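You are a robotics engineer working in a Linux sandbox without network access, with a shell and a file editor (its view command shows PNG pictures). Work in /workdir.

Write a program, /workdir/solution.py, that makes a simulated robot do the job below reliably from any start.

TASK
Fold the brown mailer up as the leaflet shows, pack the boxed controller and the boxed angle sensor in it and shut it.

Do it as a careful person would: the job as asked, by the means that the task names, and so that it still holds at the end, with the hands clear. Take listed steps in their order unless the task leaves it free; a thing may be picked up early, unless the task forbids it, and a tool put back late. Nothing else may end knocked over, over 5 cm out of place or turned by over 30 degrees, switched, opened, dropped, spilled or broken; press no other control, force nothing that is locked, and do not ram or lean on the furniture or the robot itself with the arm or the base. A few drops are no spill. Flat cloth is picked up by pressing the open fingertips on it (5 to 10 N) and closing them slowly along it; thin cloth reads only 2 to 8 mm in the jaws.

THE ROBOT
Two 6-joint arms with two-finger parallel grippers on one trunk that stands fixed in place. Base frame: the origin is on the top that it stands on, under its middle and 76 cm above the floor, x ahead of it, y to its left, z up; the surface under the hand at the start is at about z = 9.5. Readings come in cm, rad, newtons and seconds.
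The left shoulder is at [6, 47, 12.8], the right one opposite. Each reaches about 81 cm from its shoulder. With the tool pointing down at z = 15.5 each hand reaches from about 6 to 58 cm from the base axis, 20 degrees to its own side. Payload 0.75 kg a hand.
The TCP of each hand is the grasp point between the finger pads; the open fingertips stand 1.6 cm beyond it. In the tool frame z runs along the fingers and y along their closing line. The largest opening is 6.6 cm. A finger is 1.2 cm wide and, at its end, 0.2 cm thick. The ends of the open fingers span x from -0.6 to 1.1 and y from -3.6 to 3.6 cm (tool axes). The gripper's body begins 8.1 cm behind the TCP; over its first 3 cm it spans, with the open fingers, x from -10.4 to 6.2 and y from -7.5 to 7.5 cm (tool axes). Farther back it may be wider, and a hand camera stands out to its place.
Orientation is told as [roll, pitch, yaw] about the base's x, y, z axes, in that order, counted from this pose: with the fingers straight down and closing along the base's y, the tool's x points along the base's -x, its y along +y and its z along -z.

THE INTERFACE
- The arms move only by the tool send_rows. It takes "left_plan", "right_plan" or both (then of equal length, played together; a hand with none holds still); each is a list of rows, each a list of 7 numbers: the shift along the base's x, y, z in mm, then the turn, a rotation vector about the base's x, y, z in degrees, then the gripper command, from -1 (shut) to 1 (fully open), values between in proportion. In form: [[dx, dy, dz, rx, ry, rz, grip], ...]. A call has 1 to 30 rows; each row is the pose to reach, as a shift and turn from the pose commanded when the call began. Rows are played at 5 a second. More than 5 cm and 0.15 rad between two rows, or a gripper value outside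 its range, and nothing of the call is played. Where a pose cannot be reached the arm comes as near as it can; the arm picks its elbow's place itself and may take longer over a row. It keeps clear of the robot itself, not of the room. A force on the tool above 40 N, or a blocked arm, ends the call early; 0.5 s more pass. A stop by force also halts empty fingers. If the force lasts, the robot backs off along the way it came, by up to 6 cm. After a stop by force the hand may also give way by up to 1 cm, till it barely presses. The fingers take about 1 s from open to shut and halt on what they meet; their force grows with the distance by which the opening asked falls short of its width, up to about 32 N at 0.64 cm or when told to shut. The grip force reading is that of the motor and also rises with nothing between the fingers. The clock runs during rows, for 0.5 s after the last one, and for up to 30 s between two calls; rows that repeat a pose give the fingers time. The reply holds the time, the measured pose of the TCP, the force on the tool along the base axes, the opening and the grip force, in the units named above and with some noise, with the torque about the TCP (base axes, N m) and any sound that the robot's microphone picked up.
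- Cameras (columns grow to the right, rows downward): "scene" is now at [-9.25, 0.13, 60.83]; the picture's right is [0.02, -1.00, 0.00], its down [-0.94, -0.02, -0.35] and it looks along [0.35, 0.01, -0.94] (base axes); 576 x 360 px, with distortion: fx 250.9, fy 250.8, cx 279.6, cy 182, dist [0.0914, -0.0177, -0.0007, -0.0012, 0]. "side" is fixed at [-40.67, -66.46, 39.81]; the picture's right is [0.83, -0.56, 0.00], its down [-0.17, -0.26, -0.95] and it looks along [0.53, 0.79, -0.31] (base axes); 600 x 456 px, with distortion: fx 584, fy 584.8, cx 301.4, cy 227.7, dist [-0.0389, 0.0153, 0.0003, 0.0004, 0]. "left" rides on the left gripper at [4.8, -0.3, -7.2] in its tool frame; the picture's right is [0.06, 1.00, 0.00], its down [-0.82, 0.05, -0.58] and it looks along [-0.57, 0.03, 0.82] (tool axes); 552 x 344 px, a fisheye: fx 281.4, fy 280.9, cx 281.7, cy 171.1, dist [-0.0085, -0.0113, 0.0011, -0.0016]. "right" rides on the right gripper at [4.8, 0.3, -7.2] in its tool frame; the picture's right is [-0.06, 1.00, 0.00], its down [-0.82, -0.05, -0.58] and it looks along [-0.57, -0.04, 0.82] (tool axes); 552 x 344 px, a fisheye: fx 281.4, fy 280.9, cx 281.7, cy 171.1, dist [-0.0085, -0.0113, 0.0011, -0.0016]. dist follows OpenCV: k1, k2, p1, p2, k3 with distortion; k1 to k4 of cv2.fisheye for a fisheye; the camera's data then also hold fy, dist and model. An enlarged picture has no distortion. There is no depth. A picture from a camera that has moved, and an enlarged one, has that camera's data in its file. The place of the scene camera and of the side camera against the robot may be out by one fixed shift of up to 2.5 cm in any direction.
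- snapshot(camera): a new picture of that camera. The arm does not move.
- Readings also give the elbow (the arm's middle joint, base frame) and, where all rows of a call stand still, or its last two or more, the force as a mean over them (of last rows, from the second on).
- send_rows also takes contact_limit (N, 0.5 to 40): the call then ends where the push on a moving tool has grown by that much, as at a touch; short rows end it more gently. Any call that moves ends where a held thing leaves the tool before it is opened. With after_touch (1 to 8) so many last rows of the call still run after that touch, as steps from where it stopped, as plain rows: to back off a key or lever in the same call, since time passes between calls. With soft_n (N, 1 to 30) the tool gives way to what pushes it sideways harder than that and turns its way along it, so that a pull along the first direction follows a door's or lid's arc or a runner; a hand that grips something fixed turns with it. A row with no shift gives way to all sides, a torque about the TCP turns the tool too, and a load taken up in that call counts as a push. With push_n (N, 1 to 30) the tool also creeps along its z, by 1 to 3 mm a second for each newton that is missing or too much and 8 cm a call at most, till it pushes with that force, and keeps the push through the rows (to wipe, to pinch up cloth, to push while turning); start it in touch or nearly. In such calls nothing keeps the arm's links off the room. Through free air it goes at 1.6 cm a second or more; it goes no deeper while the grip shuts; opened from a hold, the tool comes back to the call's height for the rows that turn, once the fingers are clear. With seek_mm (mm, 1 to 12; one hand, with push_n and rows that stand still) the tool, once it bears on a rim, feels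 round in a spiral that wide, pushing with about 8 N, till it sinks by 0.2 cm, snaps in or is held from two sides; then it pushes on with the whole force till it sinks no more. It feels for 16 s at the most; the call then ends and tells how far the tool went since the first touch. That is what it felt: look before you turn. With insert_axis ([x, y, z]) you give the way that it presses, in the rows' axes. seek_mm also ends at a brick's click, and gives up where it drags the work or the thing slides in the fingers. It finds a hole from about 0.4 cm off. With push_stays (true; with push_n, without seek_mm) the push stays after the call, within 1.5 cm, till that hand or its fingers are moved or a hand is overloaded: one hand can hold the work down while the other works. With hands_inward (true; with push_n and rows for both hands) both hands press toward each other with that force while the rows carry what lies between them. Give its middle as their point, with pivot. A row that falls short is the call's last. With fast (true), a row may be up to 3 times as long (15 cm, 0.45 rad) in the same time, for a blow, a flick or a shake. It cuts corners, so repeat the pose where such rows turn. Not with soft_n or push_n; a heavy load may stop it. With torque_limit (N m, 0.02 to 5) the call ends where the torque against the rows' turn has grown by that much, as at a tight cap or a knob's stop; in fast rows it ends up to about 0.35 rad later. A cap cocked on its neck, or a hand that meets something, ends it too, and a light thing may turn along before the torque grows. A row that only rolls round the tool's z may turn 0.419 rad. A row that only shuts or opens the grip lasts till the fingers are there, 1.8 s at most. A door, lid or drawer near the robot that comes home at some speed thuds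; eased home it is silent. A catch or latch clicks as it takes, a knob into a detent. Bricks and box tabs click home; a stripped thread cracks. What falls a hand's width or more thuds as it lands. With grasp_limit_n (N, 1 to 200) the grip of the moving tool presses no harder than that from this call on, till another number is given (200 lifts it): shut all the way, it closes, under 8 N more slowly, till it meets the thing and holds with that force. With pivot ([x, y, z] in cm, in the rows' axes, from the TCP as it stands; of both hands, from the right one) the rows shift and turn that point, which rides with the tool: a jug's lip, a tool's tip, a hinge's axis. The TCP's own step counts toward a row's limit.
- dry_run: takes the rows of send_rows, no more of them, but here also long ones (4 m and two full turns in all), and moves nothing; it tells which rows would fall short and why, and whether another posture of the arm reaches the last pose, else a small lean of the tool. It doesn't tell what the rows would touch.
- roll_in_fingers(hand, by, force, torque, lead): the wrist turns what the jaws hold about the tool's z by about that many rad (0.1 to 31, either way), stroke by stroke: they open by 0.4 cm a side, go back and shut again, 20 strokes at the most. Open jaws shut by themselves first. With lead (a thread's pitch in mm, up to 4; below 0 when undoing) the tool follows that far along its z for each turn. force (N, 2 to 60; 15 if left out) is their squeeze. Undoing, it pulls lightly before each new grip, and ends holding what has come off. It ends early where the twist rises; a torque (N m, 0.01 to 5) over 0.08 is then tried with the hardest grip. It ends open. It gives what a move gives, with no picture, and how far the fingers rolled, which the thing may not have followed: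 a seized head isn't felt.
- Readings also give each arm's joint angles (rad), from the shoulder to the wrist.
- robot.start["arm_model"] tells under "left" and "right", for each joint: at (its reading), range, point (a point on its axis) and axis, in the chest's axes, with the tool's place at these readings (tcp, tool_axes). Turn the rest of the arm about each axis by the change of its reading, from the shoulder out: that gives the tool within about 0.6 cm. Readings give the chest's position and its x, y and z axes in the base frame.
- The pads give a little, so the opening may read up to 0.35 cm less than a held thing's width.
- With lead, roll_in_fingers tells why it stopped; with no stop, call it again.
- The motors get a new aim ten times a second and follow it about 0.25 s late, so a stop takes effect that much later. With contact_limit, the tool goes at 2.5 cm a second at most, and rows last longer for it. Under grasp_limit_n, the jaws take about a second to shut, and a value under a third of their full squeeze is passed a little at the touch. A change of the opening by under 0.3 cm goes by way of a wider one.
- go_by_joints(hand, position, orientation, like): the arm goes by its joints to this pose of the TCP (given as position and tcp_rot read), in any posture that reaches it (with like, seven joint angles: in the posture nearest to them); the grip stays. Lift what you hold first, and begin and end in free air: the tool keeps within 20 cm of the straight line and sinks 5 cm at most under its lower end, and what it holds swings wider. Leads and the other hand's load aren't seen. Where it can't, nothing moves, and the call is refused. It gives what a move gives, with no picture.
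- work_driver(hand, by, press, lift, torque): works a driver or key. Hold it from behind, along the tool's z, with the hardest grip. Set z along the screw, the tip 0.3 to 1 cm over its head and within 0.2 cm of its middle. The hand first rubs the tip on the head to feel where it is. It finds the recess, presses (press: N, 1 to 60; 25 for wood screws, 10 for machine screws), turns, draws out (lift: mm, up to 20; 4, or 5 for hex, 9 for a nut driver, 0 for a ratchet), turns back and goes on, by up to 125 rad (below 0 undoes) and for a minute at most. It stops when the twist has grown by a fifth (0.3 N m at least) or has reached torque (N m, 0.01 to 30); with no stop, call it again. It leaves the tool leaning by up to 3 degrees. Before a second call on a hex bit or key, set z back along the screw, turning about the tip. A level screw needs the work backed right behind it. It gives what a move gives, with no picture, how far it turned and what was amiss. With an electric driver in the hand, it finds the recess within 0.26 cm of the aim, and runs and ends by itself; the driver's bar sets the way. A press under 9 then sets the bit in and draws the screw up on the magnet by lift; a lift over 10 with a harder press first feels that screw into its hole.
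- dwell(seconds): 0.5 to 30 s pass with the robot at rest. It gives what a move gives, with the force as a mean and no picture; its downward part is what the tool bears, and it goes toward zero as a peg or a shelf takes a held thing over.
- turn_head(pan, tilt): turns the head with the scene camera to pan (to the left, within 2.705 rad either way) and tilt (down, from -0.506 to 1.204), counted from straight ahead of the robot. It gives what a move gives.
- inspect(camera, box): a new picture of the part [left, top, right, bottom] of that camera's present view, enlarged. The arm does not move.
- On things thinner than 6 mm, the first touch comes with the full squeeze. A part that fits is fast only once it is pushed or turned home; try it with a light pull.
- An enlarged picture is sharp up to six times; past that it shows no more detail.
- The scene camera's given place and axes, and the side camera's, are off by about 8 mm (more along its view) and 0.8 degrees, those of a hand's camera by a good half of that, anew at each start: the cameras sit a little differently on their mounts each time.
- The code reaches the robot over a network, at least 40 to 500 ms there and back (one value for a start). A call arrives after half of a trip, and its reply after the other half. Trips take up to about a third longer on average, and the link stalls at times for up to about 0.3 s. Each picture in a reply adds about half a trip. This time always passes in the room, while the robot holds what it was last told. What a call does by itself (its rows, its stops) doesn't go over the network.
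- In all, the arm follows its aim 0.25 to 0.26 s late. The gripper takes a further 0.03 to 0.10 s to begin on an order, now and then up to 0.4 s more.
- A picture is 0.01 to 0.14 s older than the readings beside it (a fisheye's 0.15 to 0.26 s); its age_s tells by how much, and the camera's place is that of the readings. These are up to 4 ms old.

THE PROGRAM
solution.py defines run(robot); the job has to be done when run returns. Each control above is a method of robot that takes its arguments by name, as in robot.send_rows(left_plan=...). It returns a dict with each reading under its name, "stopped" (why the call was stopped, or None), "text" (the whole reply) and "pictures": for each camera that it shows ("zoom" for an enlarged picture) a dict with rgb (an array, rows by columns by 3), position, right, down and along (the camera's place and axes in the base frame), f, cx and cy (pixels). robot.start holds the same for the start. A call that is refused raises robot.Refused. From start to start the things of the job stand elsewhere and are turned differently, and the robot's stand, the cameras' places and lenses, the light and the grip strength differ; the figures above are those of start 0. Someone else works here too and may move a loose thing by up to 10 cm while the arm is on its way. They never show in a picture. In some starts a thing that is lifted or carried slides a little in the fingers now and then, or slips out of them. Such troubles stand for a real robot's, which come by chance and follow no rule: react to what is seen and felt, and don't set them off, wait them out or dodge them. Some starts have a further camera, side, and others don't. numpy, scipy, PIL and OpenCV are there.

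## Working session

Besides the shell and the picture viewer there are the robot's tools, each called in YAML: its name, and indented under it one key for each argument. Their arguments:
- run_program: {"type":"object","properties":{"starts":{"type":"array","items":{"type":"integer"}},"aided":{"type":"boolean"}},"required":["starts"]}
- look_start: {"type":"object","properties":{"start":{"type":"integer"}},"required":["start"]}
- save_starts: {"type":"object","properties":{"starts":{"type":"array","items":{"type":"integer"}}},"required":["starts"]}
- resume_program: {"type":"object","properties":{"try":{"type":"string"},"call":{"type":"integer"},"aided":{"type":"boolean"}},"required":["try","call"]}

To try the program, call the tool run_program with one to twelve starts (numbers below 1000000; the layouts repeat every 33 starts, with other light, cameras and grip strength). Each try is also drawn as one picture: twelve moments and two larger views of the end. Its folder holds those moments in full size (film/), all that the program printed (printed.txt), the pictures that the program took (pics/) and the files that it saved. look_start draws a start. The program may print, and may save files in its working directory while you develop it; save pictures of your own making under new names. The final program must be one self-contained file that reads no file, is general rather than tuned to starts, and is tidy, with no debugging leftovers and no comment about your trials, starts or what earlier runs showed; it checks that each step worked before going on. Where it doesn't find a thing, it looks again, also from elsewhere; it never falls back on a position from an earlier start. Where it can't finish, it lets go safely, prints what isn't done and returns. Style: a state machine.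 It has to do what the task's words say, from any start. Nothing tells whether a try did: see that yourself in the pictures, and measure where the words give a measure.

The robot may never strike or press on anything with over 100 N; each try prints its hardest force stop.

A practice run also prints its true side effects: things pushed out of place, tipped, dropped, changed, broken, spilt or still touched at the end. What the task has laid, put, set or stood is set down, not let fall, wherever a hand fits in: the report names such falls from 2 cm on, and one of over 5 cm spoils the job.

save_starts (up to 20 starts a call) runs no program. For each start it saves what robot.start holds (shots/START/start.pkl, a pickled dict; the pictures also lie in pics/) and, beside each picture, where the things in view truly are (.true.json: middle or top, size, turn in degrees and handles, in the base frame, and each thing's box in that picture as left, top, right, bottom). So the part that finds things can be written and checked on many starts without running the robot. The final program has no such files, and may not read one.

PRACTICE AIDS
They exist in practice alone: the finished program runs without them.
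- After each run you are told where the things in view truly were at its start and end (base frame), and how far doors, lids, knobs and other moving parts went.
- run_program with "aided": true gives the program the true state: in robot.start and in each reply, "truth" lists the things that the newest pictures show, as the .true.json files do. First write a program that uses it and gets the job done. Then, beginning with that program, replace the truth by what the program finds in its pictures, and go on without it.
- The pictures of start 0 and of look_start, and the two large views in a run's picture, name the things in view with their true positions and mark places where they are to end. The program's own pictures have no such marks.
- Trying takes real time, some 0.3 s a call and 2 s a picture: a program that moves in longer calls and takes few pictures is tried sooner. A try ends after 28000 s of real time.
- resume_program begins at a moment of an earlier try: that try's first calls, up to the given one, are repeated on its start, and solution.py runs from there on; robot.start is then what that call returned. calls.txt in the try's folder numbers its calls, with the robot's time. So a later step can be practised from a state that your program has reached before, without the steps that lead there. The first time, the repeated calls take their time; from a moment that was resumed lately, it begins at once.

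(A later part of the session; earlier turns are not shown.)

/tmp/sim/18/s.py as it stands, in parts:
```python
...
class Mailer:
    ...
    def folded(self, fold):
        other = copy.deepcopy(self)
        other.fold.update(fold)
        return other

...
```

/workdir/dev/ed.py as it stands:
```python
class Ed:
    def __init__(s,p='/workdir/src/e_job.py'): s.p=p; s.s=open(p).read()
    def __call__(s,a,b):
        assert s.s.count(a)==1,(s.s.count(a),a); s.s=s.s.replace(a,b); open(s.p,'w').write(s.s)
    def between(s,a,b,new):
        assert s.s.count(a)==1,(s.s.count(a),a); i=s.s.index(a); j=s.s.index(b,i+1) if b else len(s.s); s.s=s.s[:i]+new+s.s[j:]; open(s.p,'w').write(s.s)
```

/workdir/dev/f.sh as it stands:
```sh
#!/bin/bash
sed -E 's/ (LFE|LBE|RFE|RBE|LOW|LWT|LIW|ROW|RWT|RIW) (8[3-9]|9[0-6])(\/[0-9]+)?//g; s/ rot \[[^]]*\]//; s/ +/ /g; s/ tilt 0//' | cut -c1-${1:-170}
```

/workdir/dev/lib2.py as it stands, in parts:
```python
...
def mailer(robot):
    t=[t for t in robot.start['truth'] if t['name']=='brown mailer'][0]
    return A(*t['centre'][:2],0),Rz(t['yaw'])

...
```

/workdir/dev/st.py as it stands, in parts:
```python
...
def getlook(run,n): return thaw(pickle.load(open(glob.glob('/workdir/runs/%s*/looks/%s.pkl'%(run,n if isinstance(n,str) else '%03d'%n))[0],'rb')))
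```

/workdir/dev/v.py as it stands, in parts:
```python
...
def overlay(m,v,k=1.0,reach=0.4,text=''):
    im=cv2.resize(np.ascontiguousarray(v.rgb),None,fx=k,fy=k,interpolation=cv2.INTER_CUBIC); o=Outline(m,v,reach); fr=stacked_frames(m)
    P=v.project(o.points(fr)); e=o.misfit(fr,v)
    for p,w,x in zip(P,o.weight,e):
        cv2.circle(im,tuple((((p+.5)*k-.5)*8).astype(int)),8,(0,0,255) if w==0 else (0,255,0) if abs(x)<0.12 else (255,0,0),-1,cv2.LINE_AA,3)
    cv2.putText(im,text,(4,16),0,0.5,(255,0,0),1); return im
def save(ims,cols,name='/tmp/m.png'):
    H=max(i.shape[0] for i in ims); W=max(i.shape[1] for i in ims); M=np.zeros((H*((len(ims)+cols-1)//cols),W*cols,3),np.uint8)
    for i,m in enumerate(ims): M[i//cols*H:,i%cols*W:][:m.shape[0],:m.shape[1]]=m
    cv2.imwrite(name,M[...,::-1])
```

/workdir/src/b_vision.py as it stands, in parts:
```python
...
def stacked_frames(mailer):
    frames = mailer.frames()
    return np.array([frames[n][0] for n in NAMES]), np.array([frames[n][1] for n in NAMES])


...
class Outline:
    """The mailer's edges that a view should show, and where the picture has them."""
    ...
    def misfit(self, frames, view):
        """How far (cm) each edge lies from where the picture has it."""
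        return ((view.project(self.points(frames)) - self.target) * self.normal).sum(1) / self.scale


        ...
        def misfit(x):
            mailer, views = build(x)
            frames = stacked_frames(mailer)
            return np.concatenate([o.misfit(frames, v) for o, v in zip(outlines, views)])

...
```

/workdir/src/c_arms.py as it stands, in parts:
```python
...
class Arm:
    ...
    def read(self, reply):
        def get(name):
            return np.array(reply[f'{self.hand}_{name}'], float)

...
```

```bash
cd /workdir && cat $(ls -d runs/* | tail -1)/log.txt | dev/f.sh 190 | sed -n '/STATE make_room/,$p'
```

```text
504 #245 STATE make_room
504 #246 look 175 0.99 at [12.56 12.02 0.1 ] yaw 20.5 err [-0.64 0.02 0. ] 0.5 FW 89/89 BW 85/85
511 #249 spread r tip [ 9.58 11.57 0.86] err [-0.24 -0.07 0.06] F [ 0.1 -0.3 1.3] w 4.37
520 #254 look 227 0.99 at [12.59 11.91 0.1 ] yaw 19.2 err [-0.61 -0.09 0. ] 1.2 FW 89 BW 85/85
520 #255 parcel controller [15.24 13.63 2.2 ] 110.0 0.72
520 #255 STATE pick
520 #256 parcel angle sensor [ -0.18 -21.64 2.3 ] -95.0 0.72
520 #256 room [np.float64(7.047729966863583), np.float64(5.1834669930355295)]
534 #260 parcel angle sensor [ -0.34 -21.77 2.3 ] -95.0 0.92
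538 #262 down r tip [ -0.35 -22.18 1.22] err [0.03 0.1 0.12] F [0.1 0.4 1.6] w 6.63
540 #263 gripped r tip [ -0.38 -22.19 1.16] err [0. 0.08 0.06] F [0.1 0.5 5.3] w 3.87
542 #264 STATE place
553 #268 look 171 0.99 at [12.59 11.93 0.1 ] yaw 19.3 err [-0.61 -0.07 0. ] 1.3 FW 89/89 BW 85/85
553 #269 load 0.91 [ 0. -0.1 -0. ] [0. 0. 0.]
558 #271 entering r tip [10.04 10.92 5.91] err [-0.14 -0.17 -0.09] F [-0.8 1.4 2. ] w 3.87
558 #273 PEEK boxed controller [3.06 0.69 1.2 ] 91.0 0
558 #273 PEEK boxed angle sensor [-2.66 0.23 6.2 ] -89.0 10
558 #273 PEEK entering ([13.2, 12.0, 0.1], 18.0, 0) FW 89 BW 85
561 #274 set down r tip [ 9.96 11.29 1.14] err [-0.22 0.2 0.64] F [-0.3 -0.1 9.5] w 3.87
561 #276 PEEK boxed controller [2.97 0.72 1.1 ] 91.0 0
561 #276 PEEK boxed angle sensor [-2.79 0.48 1.4 ] -90.0 7
561 #276 PEEK set down ([13.3, 12.1, 0.1], 18.0, 0) FW 89 BW 85
566 #278 STATE hold_tuck
573 #283 look 209 0.96 at [12.29 11.77 0.1 ] yaw 18.8 err [-0.61 -0.13 0. ] 0.8 FW 90 BW 84/85
577 #285 hold l tip [10.24 17.7 18.3 ] err [-0.03 0.01 -0.04] F [-1.1 0.4 3.6] w 0.13
577 #285 STATE fold_wing
584 #288 look 226 0.95 at [ 7.63 18.05 0.1 ] yaw -49.8 err [-0.77 -0.15 0. ] 1.2 FW 90 BW 84/85
587 #289 hold l tip [12.42 22.09 18.37] err [0.07 0.06 0.02] F [-1.6 2.2 0.1] w 0.12
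599 #294 swept l tip [12.46 22.12 18.33] err [ 0.15 -0.09 0.38] F [ 1.8 -2.4 8.7] w 0.12
599 #294 swept r tip [14.27 17.53 10.76] err [-0.22 0.16 -0.01] F [ 1. -1.5 0.4] w 3.36
599 #295 PEEK boxed controller [3.69 0.67 1.2 ] 94.0 0
599 #295 PEEK boxed angle sensor [-2.63 0.53 1.1 ] -89.0 0
599 #295 PEEK swept ([8.2, 18.2, 0.1], -52.0, 0) RLWi 140 FW 89 BW 85
602 #296 pinched l tip [12.47 22.17 18.27] err [ 0.17 -0.04 0.32] F [ 1.4 -0.5 5.2] w 0.12
602 #296 pinched r tip [14.77 18.12 10.66] err [-0.35 0.21 -0.06] F [1.3 3. 4.1] w 0.56
602 #298 PEEK boxed controller [3.69 0.74 1. ] 94.0 5
602 #298 PEEK boxed angle sensor [-2.56 0.66 1. ] -90.0 5
602 #298 PEEK pinched ([8.0, 18.0, 0.6], -51.0, 5) RLWi 172 L 5 FW 89 BW 86
607 #301 look 298 0.89 at [ 7.39 17.76 0.09] yaw -50.0 err [-0.61 -0.24 -0.21] 1.0 tilt 2 FW 90 BW 86/86 RLWi 96/96
613 #303 STATE fold_wing
623 #307 look 108 0.97 at [12.55 17.93 0.1 ] yaw 107.9 err [-0.85 -0.07 0. ] 0.9 FW 89 BW 87/86 RLWi 96/96
626 #308 hold l tip [ 6.83 15.95 18.11] err [ 0.09 -0.11 -0.25] F [ 0.9 -0.9 1.9] w 0.09
638 #313 swept l tip [ 6.8 16.21 18.09] err [ 0.06 -0.04 0.13] F [-0.6 -3.6 3. ] w 0.09
638 #313 swept r tip [ 9.66 11.8 10.63] err [ 0.02 -0.01 -0.17] F [-0.1 -5.8 -0.1] w 3.44
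638 #314 PEEK boxed controller [3.59 0.79 1.2 ] 94.0 0
638 #314 PEEK boxed angle sensor [-2.74 0.63 1.1 ] -89.0 0
638 #314 PEEK swept ([13.3, 18.4, 0.1], 107.0, 0) RLWi 96 LLWi 131 FW 89 BW 86
640 #315 pinched l tip [ 6.84 16.19 18.09] err [ 0.11 -0.05 0.13] F [ 0.5 -4.5 3.1] w 0.09
640 #315 pinched r tip [ 8.73 11.63 10.59] err [-0.13 0.07 -0.15] F [ 0. 8.5 -1.6] w 0.49
640 #317 PEEK boxed controller [3.65 0.66 1.2 ] 93.0 1
640 #317 PEEK boxed angle sensor [-2.64 0.6 1.1 ] -90.0 1
640 #317 PEEK pinched ([13.3, 18.2, 0.2], 107.0, 1) RLWi 96 LLWi 172 FW 89 BW 86
645 #320 look 208 0.89 at [12.45 18.18 0.06] yaw 107.8 err [-0.85 -0.12 -0.04] 0.8 FW 89 BW 86/86 LLWi 106/95 RLWi 96/96
651 #322 STATE fold_tuck
657 #325 look 115 0.97 at [13.6 14.12 0.1 ] yaw 168.2 err [-0.7 -0.08 0. ] 1.2 FW 88 BW 86/86 LLWi 106/95 RLWi 96/96
659 #326 hold l tip [12.24 7.91 18.23] err [-0.05 0.05 -0.1 ] F [0.3 5.3 0.2] w 0.13
663 #327 tuck l tip [12.7 9.74 17.58] err [ 0.07 -0.03 0.42] F [ 1.2 -3. 4.5] w 0.13
663 #328 PEEK boxed controller [3.63 0.73 1.1 ] 94.0 3
663 #328 PEEK boxed angle sensor [-2.61 0.63 1.1 ] -90.0 3
663 #328 PEEK tuck ([14.3, 14.1, 0.3], 167.0, 3) TF 46 RLWi 96 LLWi 95 L 3 FW 89 BW 86
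666 #329 tuck l tip [12.94 10.56 15.72] err [0.15 0.02 0.44] F [ 0.8 -0.1 7. ] w 0.13
666 #330 PEEK boxed controller [3.63 0.73 1.1 ] 94.0 2
666 #330 PEEK boxed angle sensor [-2.61 0.63 1. ] -90.0 2
666 #330 PEEK tuck ([14.3, 14.0, 0.3], 167.0, 2) TF 94 RLWi 96 LLWi 95 L 3 FW 89 BW 86
674 #334 look 189 0.98 at [13.43 14.01 0.1 ] yaw 167.7 err [-0.77 -0.09 0. ] 0.7 FW 88/89 BW 87 TF 49/48 LLWi 106/95 RLWi 96/96
674 #334 STATE shut_lid
678 #337 look 189 0.98 at [13.43 14.01 0.1 ] yaw 167.7 err [-0.77 -0.09 0. ] 0.7 FW 88/89 BW 87 TF 49/48 LLWi 106/95 RLWi 96/96
692 #343 backed l tip [13.61 14.74 13.27] err [0.02 0.03 0.17] F [ 1.2 -0.8 3.6] w 3.78
692 #343 backed r tip [12.27 8.93 5.05] err [-0.06 -0.01 -0.04] F [-0.9 -5.3 1.7] w 0.02
692 #345 PEEK boxed controller [3.58 0.52 1.2 ] 93.0 0
692 #345 PEEK boxed angle sensor [-2.68 0.51 1.1 ] -90.0 0
692 #345 PEEK backed ([14.1, 13.9, 0.1], 167.0, 0) TF 84 RLWi 96 LLWi 95 L 38 BW 91
696 #346 leant l tip [13.72 14.75 10.65] err [ 0.12 -0.02 0.25] F [0.7 0.7 4.5] w 3.65
696 #346 leant r tip [12.24 9.02 5.03] err [-0.08 0.08 -0.07] F [-0.6 -5.4 0.9] w 0.02
696 #348 PEEK boxed controller [3.65 0.64 1.2 ] 93.0 0
696 #348 PEEK boxed angle sensor [-2.61 0.63 1.1 ] -90.0 0
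696 #348 PEEK leant ([14.2, 14.0, 0.1], 167.0, 0) TF 121 RLWi 96 LLWi 95 L 39 FW 89 BW 91
700 #349 TEXT ['stopped in row 12 (left hand): the held thing left the tool; the commanded pose is now the measured one']
701 #350 entered l tip [13.8 15.64 8. ] err [-0.07 -0.37 0.41] F [-1.5 0.2 3.4] w 4.31
701 #350 entered r tip [12.31 9.03 5.06] err [-0.02 0.1 -0.03] F [-0.3 1.2 -2.1] w 0.02
701 #352 PEEK boxed controller [3.65 0.64 1.2 ] 94.0 0
701 #352 PEEK boxed angle sensor [-2.71 0.61 1.1 ] -90.0 0
701 #352 PEEK entered ([14.1, 14.2, 0.1], 167.0, 0) TF 120 RLWi 96 LLWi 94 L 63 FW 88 BW 91
706 #355 shut l tip [14.36 17.44 7.35] err [ 0.03 -0.7 1.32] F [-1.8 4.3 20. ] w 6.46
706 #357 PEEK boxed controller [3.74 0.69 1.1 ] 93.0 0
706 #357 PEEK boxed angle sensor [-2.72 0.75 1.1 ] -90.0 0
706 #357 PEEK shut ([14.3, 14.9, 0.1], 168.0, 0) TF 98 RLWi 96 LLWi 94 L 76 FW 84 BW 90
709 #360 PEEK boxed controller [3.84 0.71 1.2 ] 93.0 0
709 #360 PEEK boxed angle sensor [-2.72 0.75 1.1 ] -90.0 0
709 #360 PEEK free ([14.4, 15.2, 0.1], 168.0, 0) TF 69 RLWi 96 LLWi 94 L 42 FW 84 BW 90
709 #360 END done cpu 356
```

```bash
cd /workdir && grep -h "TEXT" runs/*/log.txt | sed -E 's/^[0-9]+ #[0-9]+ //; s/[0-9]+(\.[0-9]+)?/N/g' | sort | uniq -c | sort -rn | cut -c1-330 | head -20; grep -l "short" runs/*/log.txt; grep -h -B1 -A2 "short" runs/*/log.txt | cut -c1-260 | head -20
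```

```text
     29 N TEXT ["left hand out of reach, approached as far as the arm can: row N (row N: the arm would meet the robot's body; short by N cm and N rad)"]
     12 TEXT ['N times; it has an f, cx and cy of its own']
      7 TEXT ['heard: click']
      5 TEXT ['taken']
      5 TEXT ['stopped in row N (left hand): the held thing left the tool; the commanded pose is now the measured one']
      4 TEXT ['stopped in row N (left hand): the force on the tool passed its limit at N N (the readings are from after the stop); the commanded pose is now the measured one']
      3 TEXT ["left hand out of reach, approached as far as the arm can: row N (row N: the arm would meet the robot's body; short by N cm and N rad)"]
      1 TEXT ['stopped in row N (right hand): the held thing left the tool; the commanded pose is now the measured one']
runs/022_start18/log.txt
runs/022_start21/log.txt
runs/039_start6/log.txt
runs/040_start6/log.txt
runs/042_start6/log.txt
runs/044_start6/log.txt
runs/046_start6/log.txt
70 rel TRUTH {'M': ([10.4, 21.0, 0.1], -68.0, 0)}
72 TEXT ["left hand out of reach, approached as far as the arm can: row 3 (row 3: the arm would meet the robot's body; short by 0.3 cm and 0.035 rad)"]
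72 STOP None
73 TEXT ["left hand out of reach, approached as far as the arm can: row 1 (row 1: the arm would meet the robot's body; short by 4.8 cm and 0.14 rad)"]
73 STOP None
73 at45 [  3.08 -11.24  11.74] [-2.42  2.81 -1.4 ]
--
10 TEXT ["left hand out of reach, approached as far as the arm can: row 1 (row 1: the arm would meet the robot's body; short by 0.8 cm and 0.017 rad)"]
10 STOP None
29 touch r tip [16.27 10.11  1.63] err [ 0.11  0.1  -1.7 ] F [1.7, 1.6, 1.7] w 0.05
30 TEXT ["left hand out of reach, approached as far as the arm can: row 1 (row 1: the arm would meet the robot's body; short by 1.0 cm and 0.052 rad)"]
30 STOP None
31 TEXT ["left hand out of reach, approached as far as the arm can: row 1 (row 1: the arm would meet the robot's body; short by 1.1 cm and 0.052 rad)"]
31 STOP None
32 TEXT ["left hand out of reach, approached as far as the arm can: row 1 (row 1: the arm would meet the robot's body; short by 0.9 cm and 0.052 rad)"]
32 STOP None
32 TEXT ["left hand out of reach, approached as far as the arm can: row 1 (row 1: the arm would meet the robot's body; short by 1.0 cm and 0.052 rad)"]
32 STOP None
33 TEXT ["left hand out of reach, approached as far as the arm can: row 1 (row 1: the arm would meet the robot's body; short by 0.9 cm and 0.052 rad)"]
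33 STOP None
```

```bash
cd /workdir && cat runs/051_start6/log.txt | dev/f.sh 150 | head -90
```

```text
0 #0 STATE wake
7 #5 STATE survey
52 #26 look 389 0.96 at [10.35 20.58 0.1 ] yaw -81.4 err [0.15 0.28 0. ] -0.4
52 #27 STATE bring_to_edge
61 #30 look 388 0.96 at [10.34 20.58 0.1 ] yaw -81.5 err [ 0.14 0.28 -0. ] -0.5
66 #32 press l tip [13.77 21.09 0.19] err [-0.03 -0.02 0.24] F [-2.4 3. 19.8] w 0.0
69 #33 dragged l tip [ 2.09 18.33 0.24] err [ 0.24 -0.06 0.29] F [3. 4.3 6.1] w 0.0
72 #36 look 280 0.91 at [ 0.74 18.15 0.1 ] yaw -83.6 err [0.14 0.35 0. ] -0.6
72 #36 STATE bring_to_edge
74 #39 look 298 0.91 at [ 0.74 18.14 0.1 ] yaw -83.6 err [0.14 0.34 0. ] -0.6
79 #41 press l tip [ 4.35 18.31 0.22] err [ 0.14 -0.22 0.27] F [ 0.9 3.5 18.6] w 0.0
81 #42 dragged l tip [ 1.89 17.81 0.22] err [ 0.11 -0.2 0.27] F [1.8 3.6 3.6] w 0.0
84 #45 look 260 0.87 at [-0.89 17.75 0.1 ] yaw -83.9 err [0.21 0.35 0. ] 0.1
84 #45 STATE bring_to_edge
84 #45 STATE fold_front
88 #48 look 354 0.92 at [-0.89 17.75 0.1 ] yaw -83.9 err [ 0.21 0.35 -0. ] 0.1
100 #50 hold l tip [-8.44 19.73 2.52] err [-0.12 -0.24 0.12] F [-0.7 -0.3 -0.5] w 0.73
102 #52 look 253 0.97 at [ 0.44 17.64 0.31] yaw -83.4 err [ 0.14 0.34 -0.09] -0.4 tilt 3 FW 90/71
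102 #52 hold l tip [-6.03 19.92 4.21] err [-0. -0.07 0.07] F [-1.7 -2.6 0.2] w 0.63
123 #58 look 367 0.92 at [10.82 22.16 0.1 ] yaw 89.6 err [ 0.12 0.26 -0. ] -0.4 FW 65/65
123 #58 STATE fold_back
132 #63 look 359 0.91 at [10.82 22.16 0.1 ] yaw 89.6 err [ 0.12 0.26 -0. ] -0.4 FW 65/65
136 #65 press r tip [9.38 5.99 0.11] err [0.18 0.32 0.71] F [ 2. -2.8 7.9] w 0.0
148 #69 look 239 0.94 at [11.05 22.41 0.1 ] yaw 88.7 err [0.05 0.31 0. ] -0.3 FW 65/65 BW 138/136 L 8/9
154 #71 crease l tip [10.65 19.31 3.32] err [-0.21 -0.11 0.67] F [-4.7 7.3 21.1] w 0.0
155 #72 crease l tip [10.83 19.31 3.03] err [ 0.01 -0.33 0.87] F [-3.1 4.4 20.9] w 0.0
156 #73 crease l tip [11.01 19.27 2.66] err [ 0.23 -0.58 1.01] F [-0.9 4.6 23.1] w 0.0
158 #74 crease l tip [11.2 19.31 2.29] err [ 0.46 -0.77 1.14] F [ 4.9 -3.1 18.2] w 0.0
170 #81 look 270 0.94 at [11.04 22.09 0.1 ] yaw 88.9 err [ 0.04 0.29 -0. ] -0.1 FW 51 BW 92/91 LBE -28/-28 RBE -29/-28
170 #81 STATE turn_to_left_side
177 #84 look 285 0.95 at [11.04 22.1 0.1 ] yaw 88.9 err [ 0.04 0.3 -0. ] -0.1 FW 51/52 BW 92 LBE -28 RBE -28
182 #86 hold l tip [18.03 25.04 2.69] err [0.03 0.07 0.07] F [4.2 1.1 9.1] w 0.16
195 #90 STATE hold_for_side
202 #95 look 371 0.91 at [ 9.01 15.75 0.1 ] yaw -13.2 err [ 0.11 0.45 -0. ] -0.2 FW 64/65 BW 86/84 LBE -28 RBE -28/-28
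206 #97 hold r tip [13.41 8.31 3.77] err [0.05 0.27 0.3 ] F [ 0.7 -1.1 1.1] w 0.14
210 #99 bear r tip [13.89 10.62 4.01] err [0.14 0.36 1.11] F [0.8 7.3 4.4] w 0.14
210 #100 look 325 0.94 at [ 9.25 17.39 0.11] yaw -12.1 err [ 0.15 0.29 -0.09] -0.1 FW 82/79 BW 84/83 LBE -28 RBE -27/-25
210 #100 STATE fold_ears
224 #104 ear l tip [ 3.59 14.95 1.67] err [ 0.05 -0.02 -0.14] F [1.4 3.2 0.9] w 0.02
227 #107 look 368 0.94 at [ 9.58 17.27 0.1 ] yaw -13.1 err [0.08 0.27 0. ] -0.1 FW 81/79 BW 83/83 LFE 82/80 LBE -29/-28 RBE -26/-25
236 #109 ear l tip [ 5.53 22.01 1.61] err [-0.07 -0.1 -0.19] F [-2.8 -2.5 -1.9] w 0.02
239 #112 look 366 0.93 at [ 9.57 17.24 0.1 ] yaw -13.1 err [ 0.07 0.34 -0. ] -0.1 FW 81/80 BW 77/77 LFE 82/80 LBE 82/81 RBE -26/-25
239 #112 STATE raise_side
257 #119 up l tip [ 5.93 17.18 13.14] err [-0.01 0.13 -0.03] F [-3.7 -1.8 0.2] w 6.6
257 #119 up r tip [14.21 10.32 4.01] err [0.46 0.06 1.1 ] F [ 0.2 -2.7 13.5] w 0.18
260 #122 look 489 0.93 at [ 9.61 17. 0.1 ] yaw -12.8 err [0.11 0.3 0. ] -0.8 FW 81/81 BW 77/78 LFE 82 LBE 82 LOW 45/44 RBE -23/-21
260 #122 STATE straighten_back
266 #125 look 313 0.95 at [ 9.58 17.04 0.1 ] yaw -12.5 err [0.08 0.34 0. ] -0.5 FW 81/81 BW 87/87 LFE 82 LBE 82/82 LOW 43 RBE -22/-21
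268 #126 STATE roll_side
282 #131 squeezed l tip [ 1.69 17.79 2.6 ] err [ 0.16 -0.02 -0.33] F [ 1.9 -0.7 -5.5] w 0.74
282 #131 squeezed r tip [14.59 11.18 4.08] err [0.69 0.26 1.08] F [ 1.6 -3.5 8.6] w 0.16
282 #133 PEEK squeezed ([9.7, 17.1, 0.5], -13.0, 2) BW 85 LWT 70 LIW 110 RBE -21 FW 90
284 #134 TEXT ['heard: click']
284 #134 dragged l tip [ 1.68 17.96 1.9 ] err [ 0.04 -0.52 0.47] F [-0.9 -2.7 21. ] w 0.76
284 #136 PEEK dragged ([9.7, 17.2, 0.1], -13.0, 0) BW 85 RBE -21 FW 89
284 #136 STATE lock_side
291 #139 pressed l tip [ 1.74 17.36 6.49] err [ 0.19 -0.01 0.39] F [ 1.6 2.7 18.8] w 0.01
292 #140 pressed l tip [ 1.74 17.35 6.48] err [ 0.19 -0.02 0.63] F [ 1.4 5. 25.6] w 0.01
302 #147 look 255 0.98 at [ 9.71 17.27 0.1 ] yaw -13.0 err [0.11 0.27 0. ] -0.0 FW 88 BW 85 RBE -21
302 #147 STATE turn_to_right_side
306 #150 look 252 0.98 at [ 9.71 17.26 0.1 ] yaw -13.0 err [0.11 0.26 0. ] -0.0 FW 88 BW 84 RBE -21
311 #152 hold l tip [ 1.71 18.08 3.35] err [-0.06 0.01 -0. ] F [ 0.2 -2.1 13.2] w 0.69
326 #156 STATE hold_for_side
334 #161 look 261 0.95 at [11.18 10.29 0.1 ] yaw 152.4 err [0.08 0.29 0. ] -0.6 FW 88/89 BW 86/85 RBE -21
339 #163 hold r tip [19.04 8.4 3.16] err [-0.09 0.01 -0.19] F [ 0.9 4.1 11.4] w 0.7
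341 #165 bear r tip [18.19 8.52 3.15] err [-0.05 0.35 1.09] F [3.1 9.7 5.9] w 0.7
341 #166 look 233 0.98 at [10.35 10.54 0.1 ] yaw 151.6 err [0.05 0.34 0. ] -0.4 FW 88/89 BW 86/85 RBE -20/-21
341 #166 STATE fold_ears
355 #170 ear l tip [ 7.59 15.98 1.71] err [ 0. -0.1 -0.09] F [-2.3 -2.6 -2. ] w 0.01
358 #173 look 276 0.96 at [10.3 10.4 0.09] yaw 151.7 err [ 0.1 0.3 -0.01] -0.3 FW 88/89 BW 86 RFE 82/82 RBE -21/-21
367 #175 ear l tip [4.13 9.48 1.9 ] err [0.01 0.07 0.11] F [0.2 4.1 1. ] w 0.01
370 #178 look 274 0.99 at [10.31 10.32 0.1 ] yaw 152.0 err [ 0.11 0.32 -0. ] -0.0 FW 88/89 BW 86 RFE 82/82 RBE 82/86
370 #178 STATE raise_side
387 #185 up l tip [ 6.66 11.46 13.31] err [-0.38 -0.14 0.14] F [-1.4 0.9 0.8] w 6.59
387 #185 up r tip [18.14 8.66 3.16] err [-0.1 0.48 1.1 ] F [-1. -3.7 8.8] w 0.7
390 #188 look 359 0.93 at [10.19 10.68 0.09] yaw 151.7 err [ 0.09 0.28 -0.01] -0.3 FW 88/88 BW 86/85 RFE 82 RBE 82 ROW 45
390 #188 STATE roll_side
410 #196 squeezed l tip [ 3.07 14.18 2.63] err [ 0.14 0.05 -0.28] F [ 1.7 -3.3 -2.2] w 0.73
410 #196 squeezed r tip [13.93 -9.94 22.08] err [-0.07 0.06 0.08] F [1.4 3.9 1.1] w 6.61
410 #198 PEEK squeezed ([10.1, 10.3, 0.6], 152.0, 3) RIW 110 BW 85 FW 88 RWT 71
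412 #199 dragged l tip [ 3.07 14.51 1.63] err [ 0.08 -0.3 0.22] F [ 0.9 3.4 17.6] w 0.75
412 #201 PEEK dragged ([10.1, 10.5, 0.1], 151.0, 0) RIW 106 BW 85 FW 88 RWT 75
412 #201 STATE lock_side
420 #204 TEXT ['heard: click']
420 #204 pressed l tip [ 3.56 14.73 6.61] err [ 0.21 -0.3 0.51] F [ 2.6 5.6 18. ] w 0.0
421 #205 pressed l tip [ 3.54 14.69 6.58] err [ 0.18 -0.35 0.73] F [ 2.5 6.5 20.5] w 0.0
423 #208 look 212 0.99 at [10.14 10.7 0.1 ] yaw 150.9 err [0.04 0.3 0. ] -0.1 FW 88/88 BW 86
423 #208 END turn_to_pack cpu 480
```

```bash
cd /workdir && cat > /tmp/e2.py <<'EOF'
import sys; sys.path.insert(0,'/workdir/dev')
from ed import Ed
e=Ed('/workdir/src/b_vision.py')
e('''def search(mailer, view, shift, swing):''','''def merit(mailer, views):
    """The number of edge points that the views bear out, less the number that they plainly lack."""
    frames, outlines = stacked_frames(mailer), [Outline(mailer, view, 0.4) for view in views]
    return sum((2 * o.weight * (abs(o.misfit(frames, view)) < 0.3) - o.plain).sum() for o, view in zip(outlines, views))


def scan(mailer, views, name):
    """The mailer with one crease at the angle that the views favour, if they clearly favour another one."""
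    trials = [mailer.folded({name: angle}) for angle in np.arange(-30, 100, 2.0)]
    merits = [merit(trial, views) for trial in trials]
    return trials[np.argmax(merits)] if max(merits) > merit(mailer, views) + 8 else mailer


def search(mailer, view, shift, swing):''')
EOF
python3 /tmp/e2.py; cat > /tmp/t1.py <<'EOF'
exec(open('/workdir/dev/st.py').read())
import os
def test(run,n,name,prior):
    L=getlook(run,n); m=L['found']; t0=time.time()
    tr=L['truth'].get('brown mailer '+name,{}).get('now')
    mm=m.folded({name:prior}); ms=[merit(m.folded({name:a}),L['views']) for a in np.arange(-30,100,2.)]
    print(run,n,name,'true',tr,'found %.0f'%m.fold[name],'prior',prior,'->',scan(mm,L['views'],name).fold[name],'merit prior %d best %d @%d'%(merit(mm,L['views']),max(ms),-30+2*np.argmax(ms)),'%.1fs'%(time.time()-t0))
r='051_start6'
for a in [(107,'left front ear',82),(107,'left back ear',82),(100,'left front ear',82),(112,'left back ear',82),(173,'right front ear',82),(173,'right back ear',82),(166,'right front ear',82),(178,'right back ear',82),(122,'left outer wall',0),(112,'left outer wall',42),(147,'left outer wall',42),(188,'right outer wall',90),(188,'right inner wall',50),(58,'front wall',10),(81,'back wall',20),(58,'back wall',90)]: test(r,*a)
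r='058'
for a in [(301,'right lid wing',94),(288,'right lid wing',94),(320,'left lid wing',94),(307,'left lid wing',94),(301,'right lid wing',10),(320,'left lid wing',10),(334,'tuck flap',0),(325,'tuck flap',48),(334,'lid',90)]: test(r,*a)
EOF
python3 /tmp/t1.py
```

```text
051_start6 107 left front ear true 80.1 found 82 prior 82 -> 6.0 merit prior 371 best 384 @6 11.4s
051_start6 107 left back ear true -28.1 found -29 prior 82 -> -28.0 merit prior 318 best 373 @-28 10.6s
051_start6 100 left front ear true 0.0 found 1 prior 82 -> -2.0 merit prior 336 best 345 @-2 4.6s
051_start6 112 left back ear true 81.4 found 82 prior 82 -> 78.0 merit prior 366 best 379 @78 9.0s
051_start6 173 right front ear true 82.2 found 82 prior 82 -> 82 merit prior 283 best 290 @72 9.7s
051_start6 173 right back ear true -20.8 found -21 prior 82 -> -24.0 merit prior 262 best 287 @-24 12.7s
051_start6 166 right front ear true 0.0 found 0 prior 82 -> -4.0 merit prior 211 best 236 @-4 5.9s
051_start6 178 right back ear true 85.6 found 82 prior 82 -> 82 merit prior 277 best 278 @12 9.8s
051_start6 122 left outer wall true 43.9 found 45 prior 0 -> 46.0 merit prior 301 best 480 @46 10.3s
051_start6 112 left outer wall true 0.1 found -0 prior 42 -> 0.0 merit prior 133 best 366 @0 8.9s
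051_start6 147 left outer wall true 89.6 found 90 prior 42 -> 96.0 merit prior 167 best 274 @96 4.8s
051_start6 188 right outer wall true None found 45 prior 90 -> 44.0 merit prior 190 best 379 @44 9.1s
051_start6 188 right inner wall true 1.4 found 2 prior 50 -> 2.0 merit prior 200 best 380 @2 8.7s
051_start6 58 front wall true 65.0 found 65 prior 10 -> 66.0 merit prior 222 best 382 @66 4.5s
051_start6 81 back wall true 90.9 found 92 prior 20 -> 92.0 merit prior 162 best 283 @92 5.0s
051_start6 58 back wall true None found 0 prior 90 -> 0.0 merit prior 116 best 384 @0 5.1s
058 301 right lid wing true 95.8 found 96 prior 94 -> 96.0 merit prior 306 best 324 @96 8.4s
058 288 right lid wing true 0.1 found 0 prior 94 -> 0.0 merit prior 158 best 221 @0 4.2s
058 320 left lid wing true 94.7 found 106 prior 94 -> 94 merit prior 212 best 214 @90 7.9s
058 307 left lid wing true 1.2 found 1 prior 94 -> -2.0 merit prior 70 best 106 @-2 4.1s
058 301 right lid wing true 95.8 found 96 prior 10 -> 96.0 merit prior 231 best 324 @96 8.5s
058 320 left lid wing true 94.7 found 106 prior 10 -> 90.0 merit prior 171 best 214 @90 10.1s
058 334 tuck flap true 47.9 found 49 prior 0 -> 46.0 merit prior 123 best 191 @46 4.8s
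058 325 tuck flap true -1.4 found 0 prior 48 -> -24.0 merit prior 113 best 126 @-24 4.5s
058 334 lid true -0.7 found -1 prior 90 -> -2.0 merit prior 39 best 187 @-2 4.4s
```

```bash
cd /workdir && cat > /tmp/t2.py <<'EOF'
import sys; sys.argv=['x','y']
exec(open('/workdir/dev/lk.py').read().split("if __name__")[0])
L=getlook('051_start6',107); ims=[]
for m in (L['found'].folded({'left front ear':6}),):
    for v in L['views']: ims.append(overlay(m,v,460/v.size[0],text=''))
save(ims,2)
EOF
python3 /tmp/t2.py
```

```text
(no output)
```

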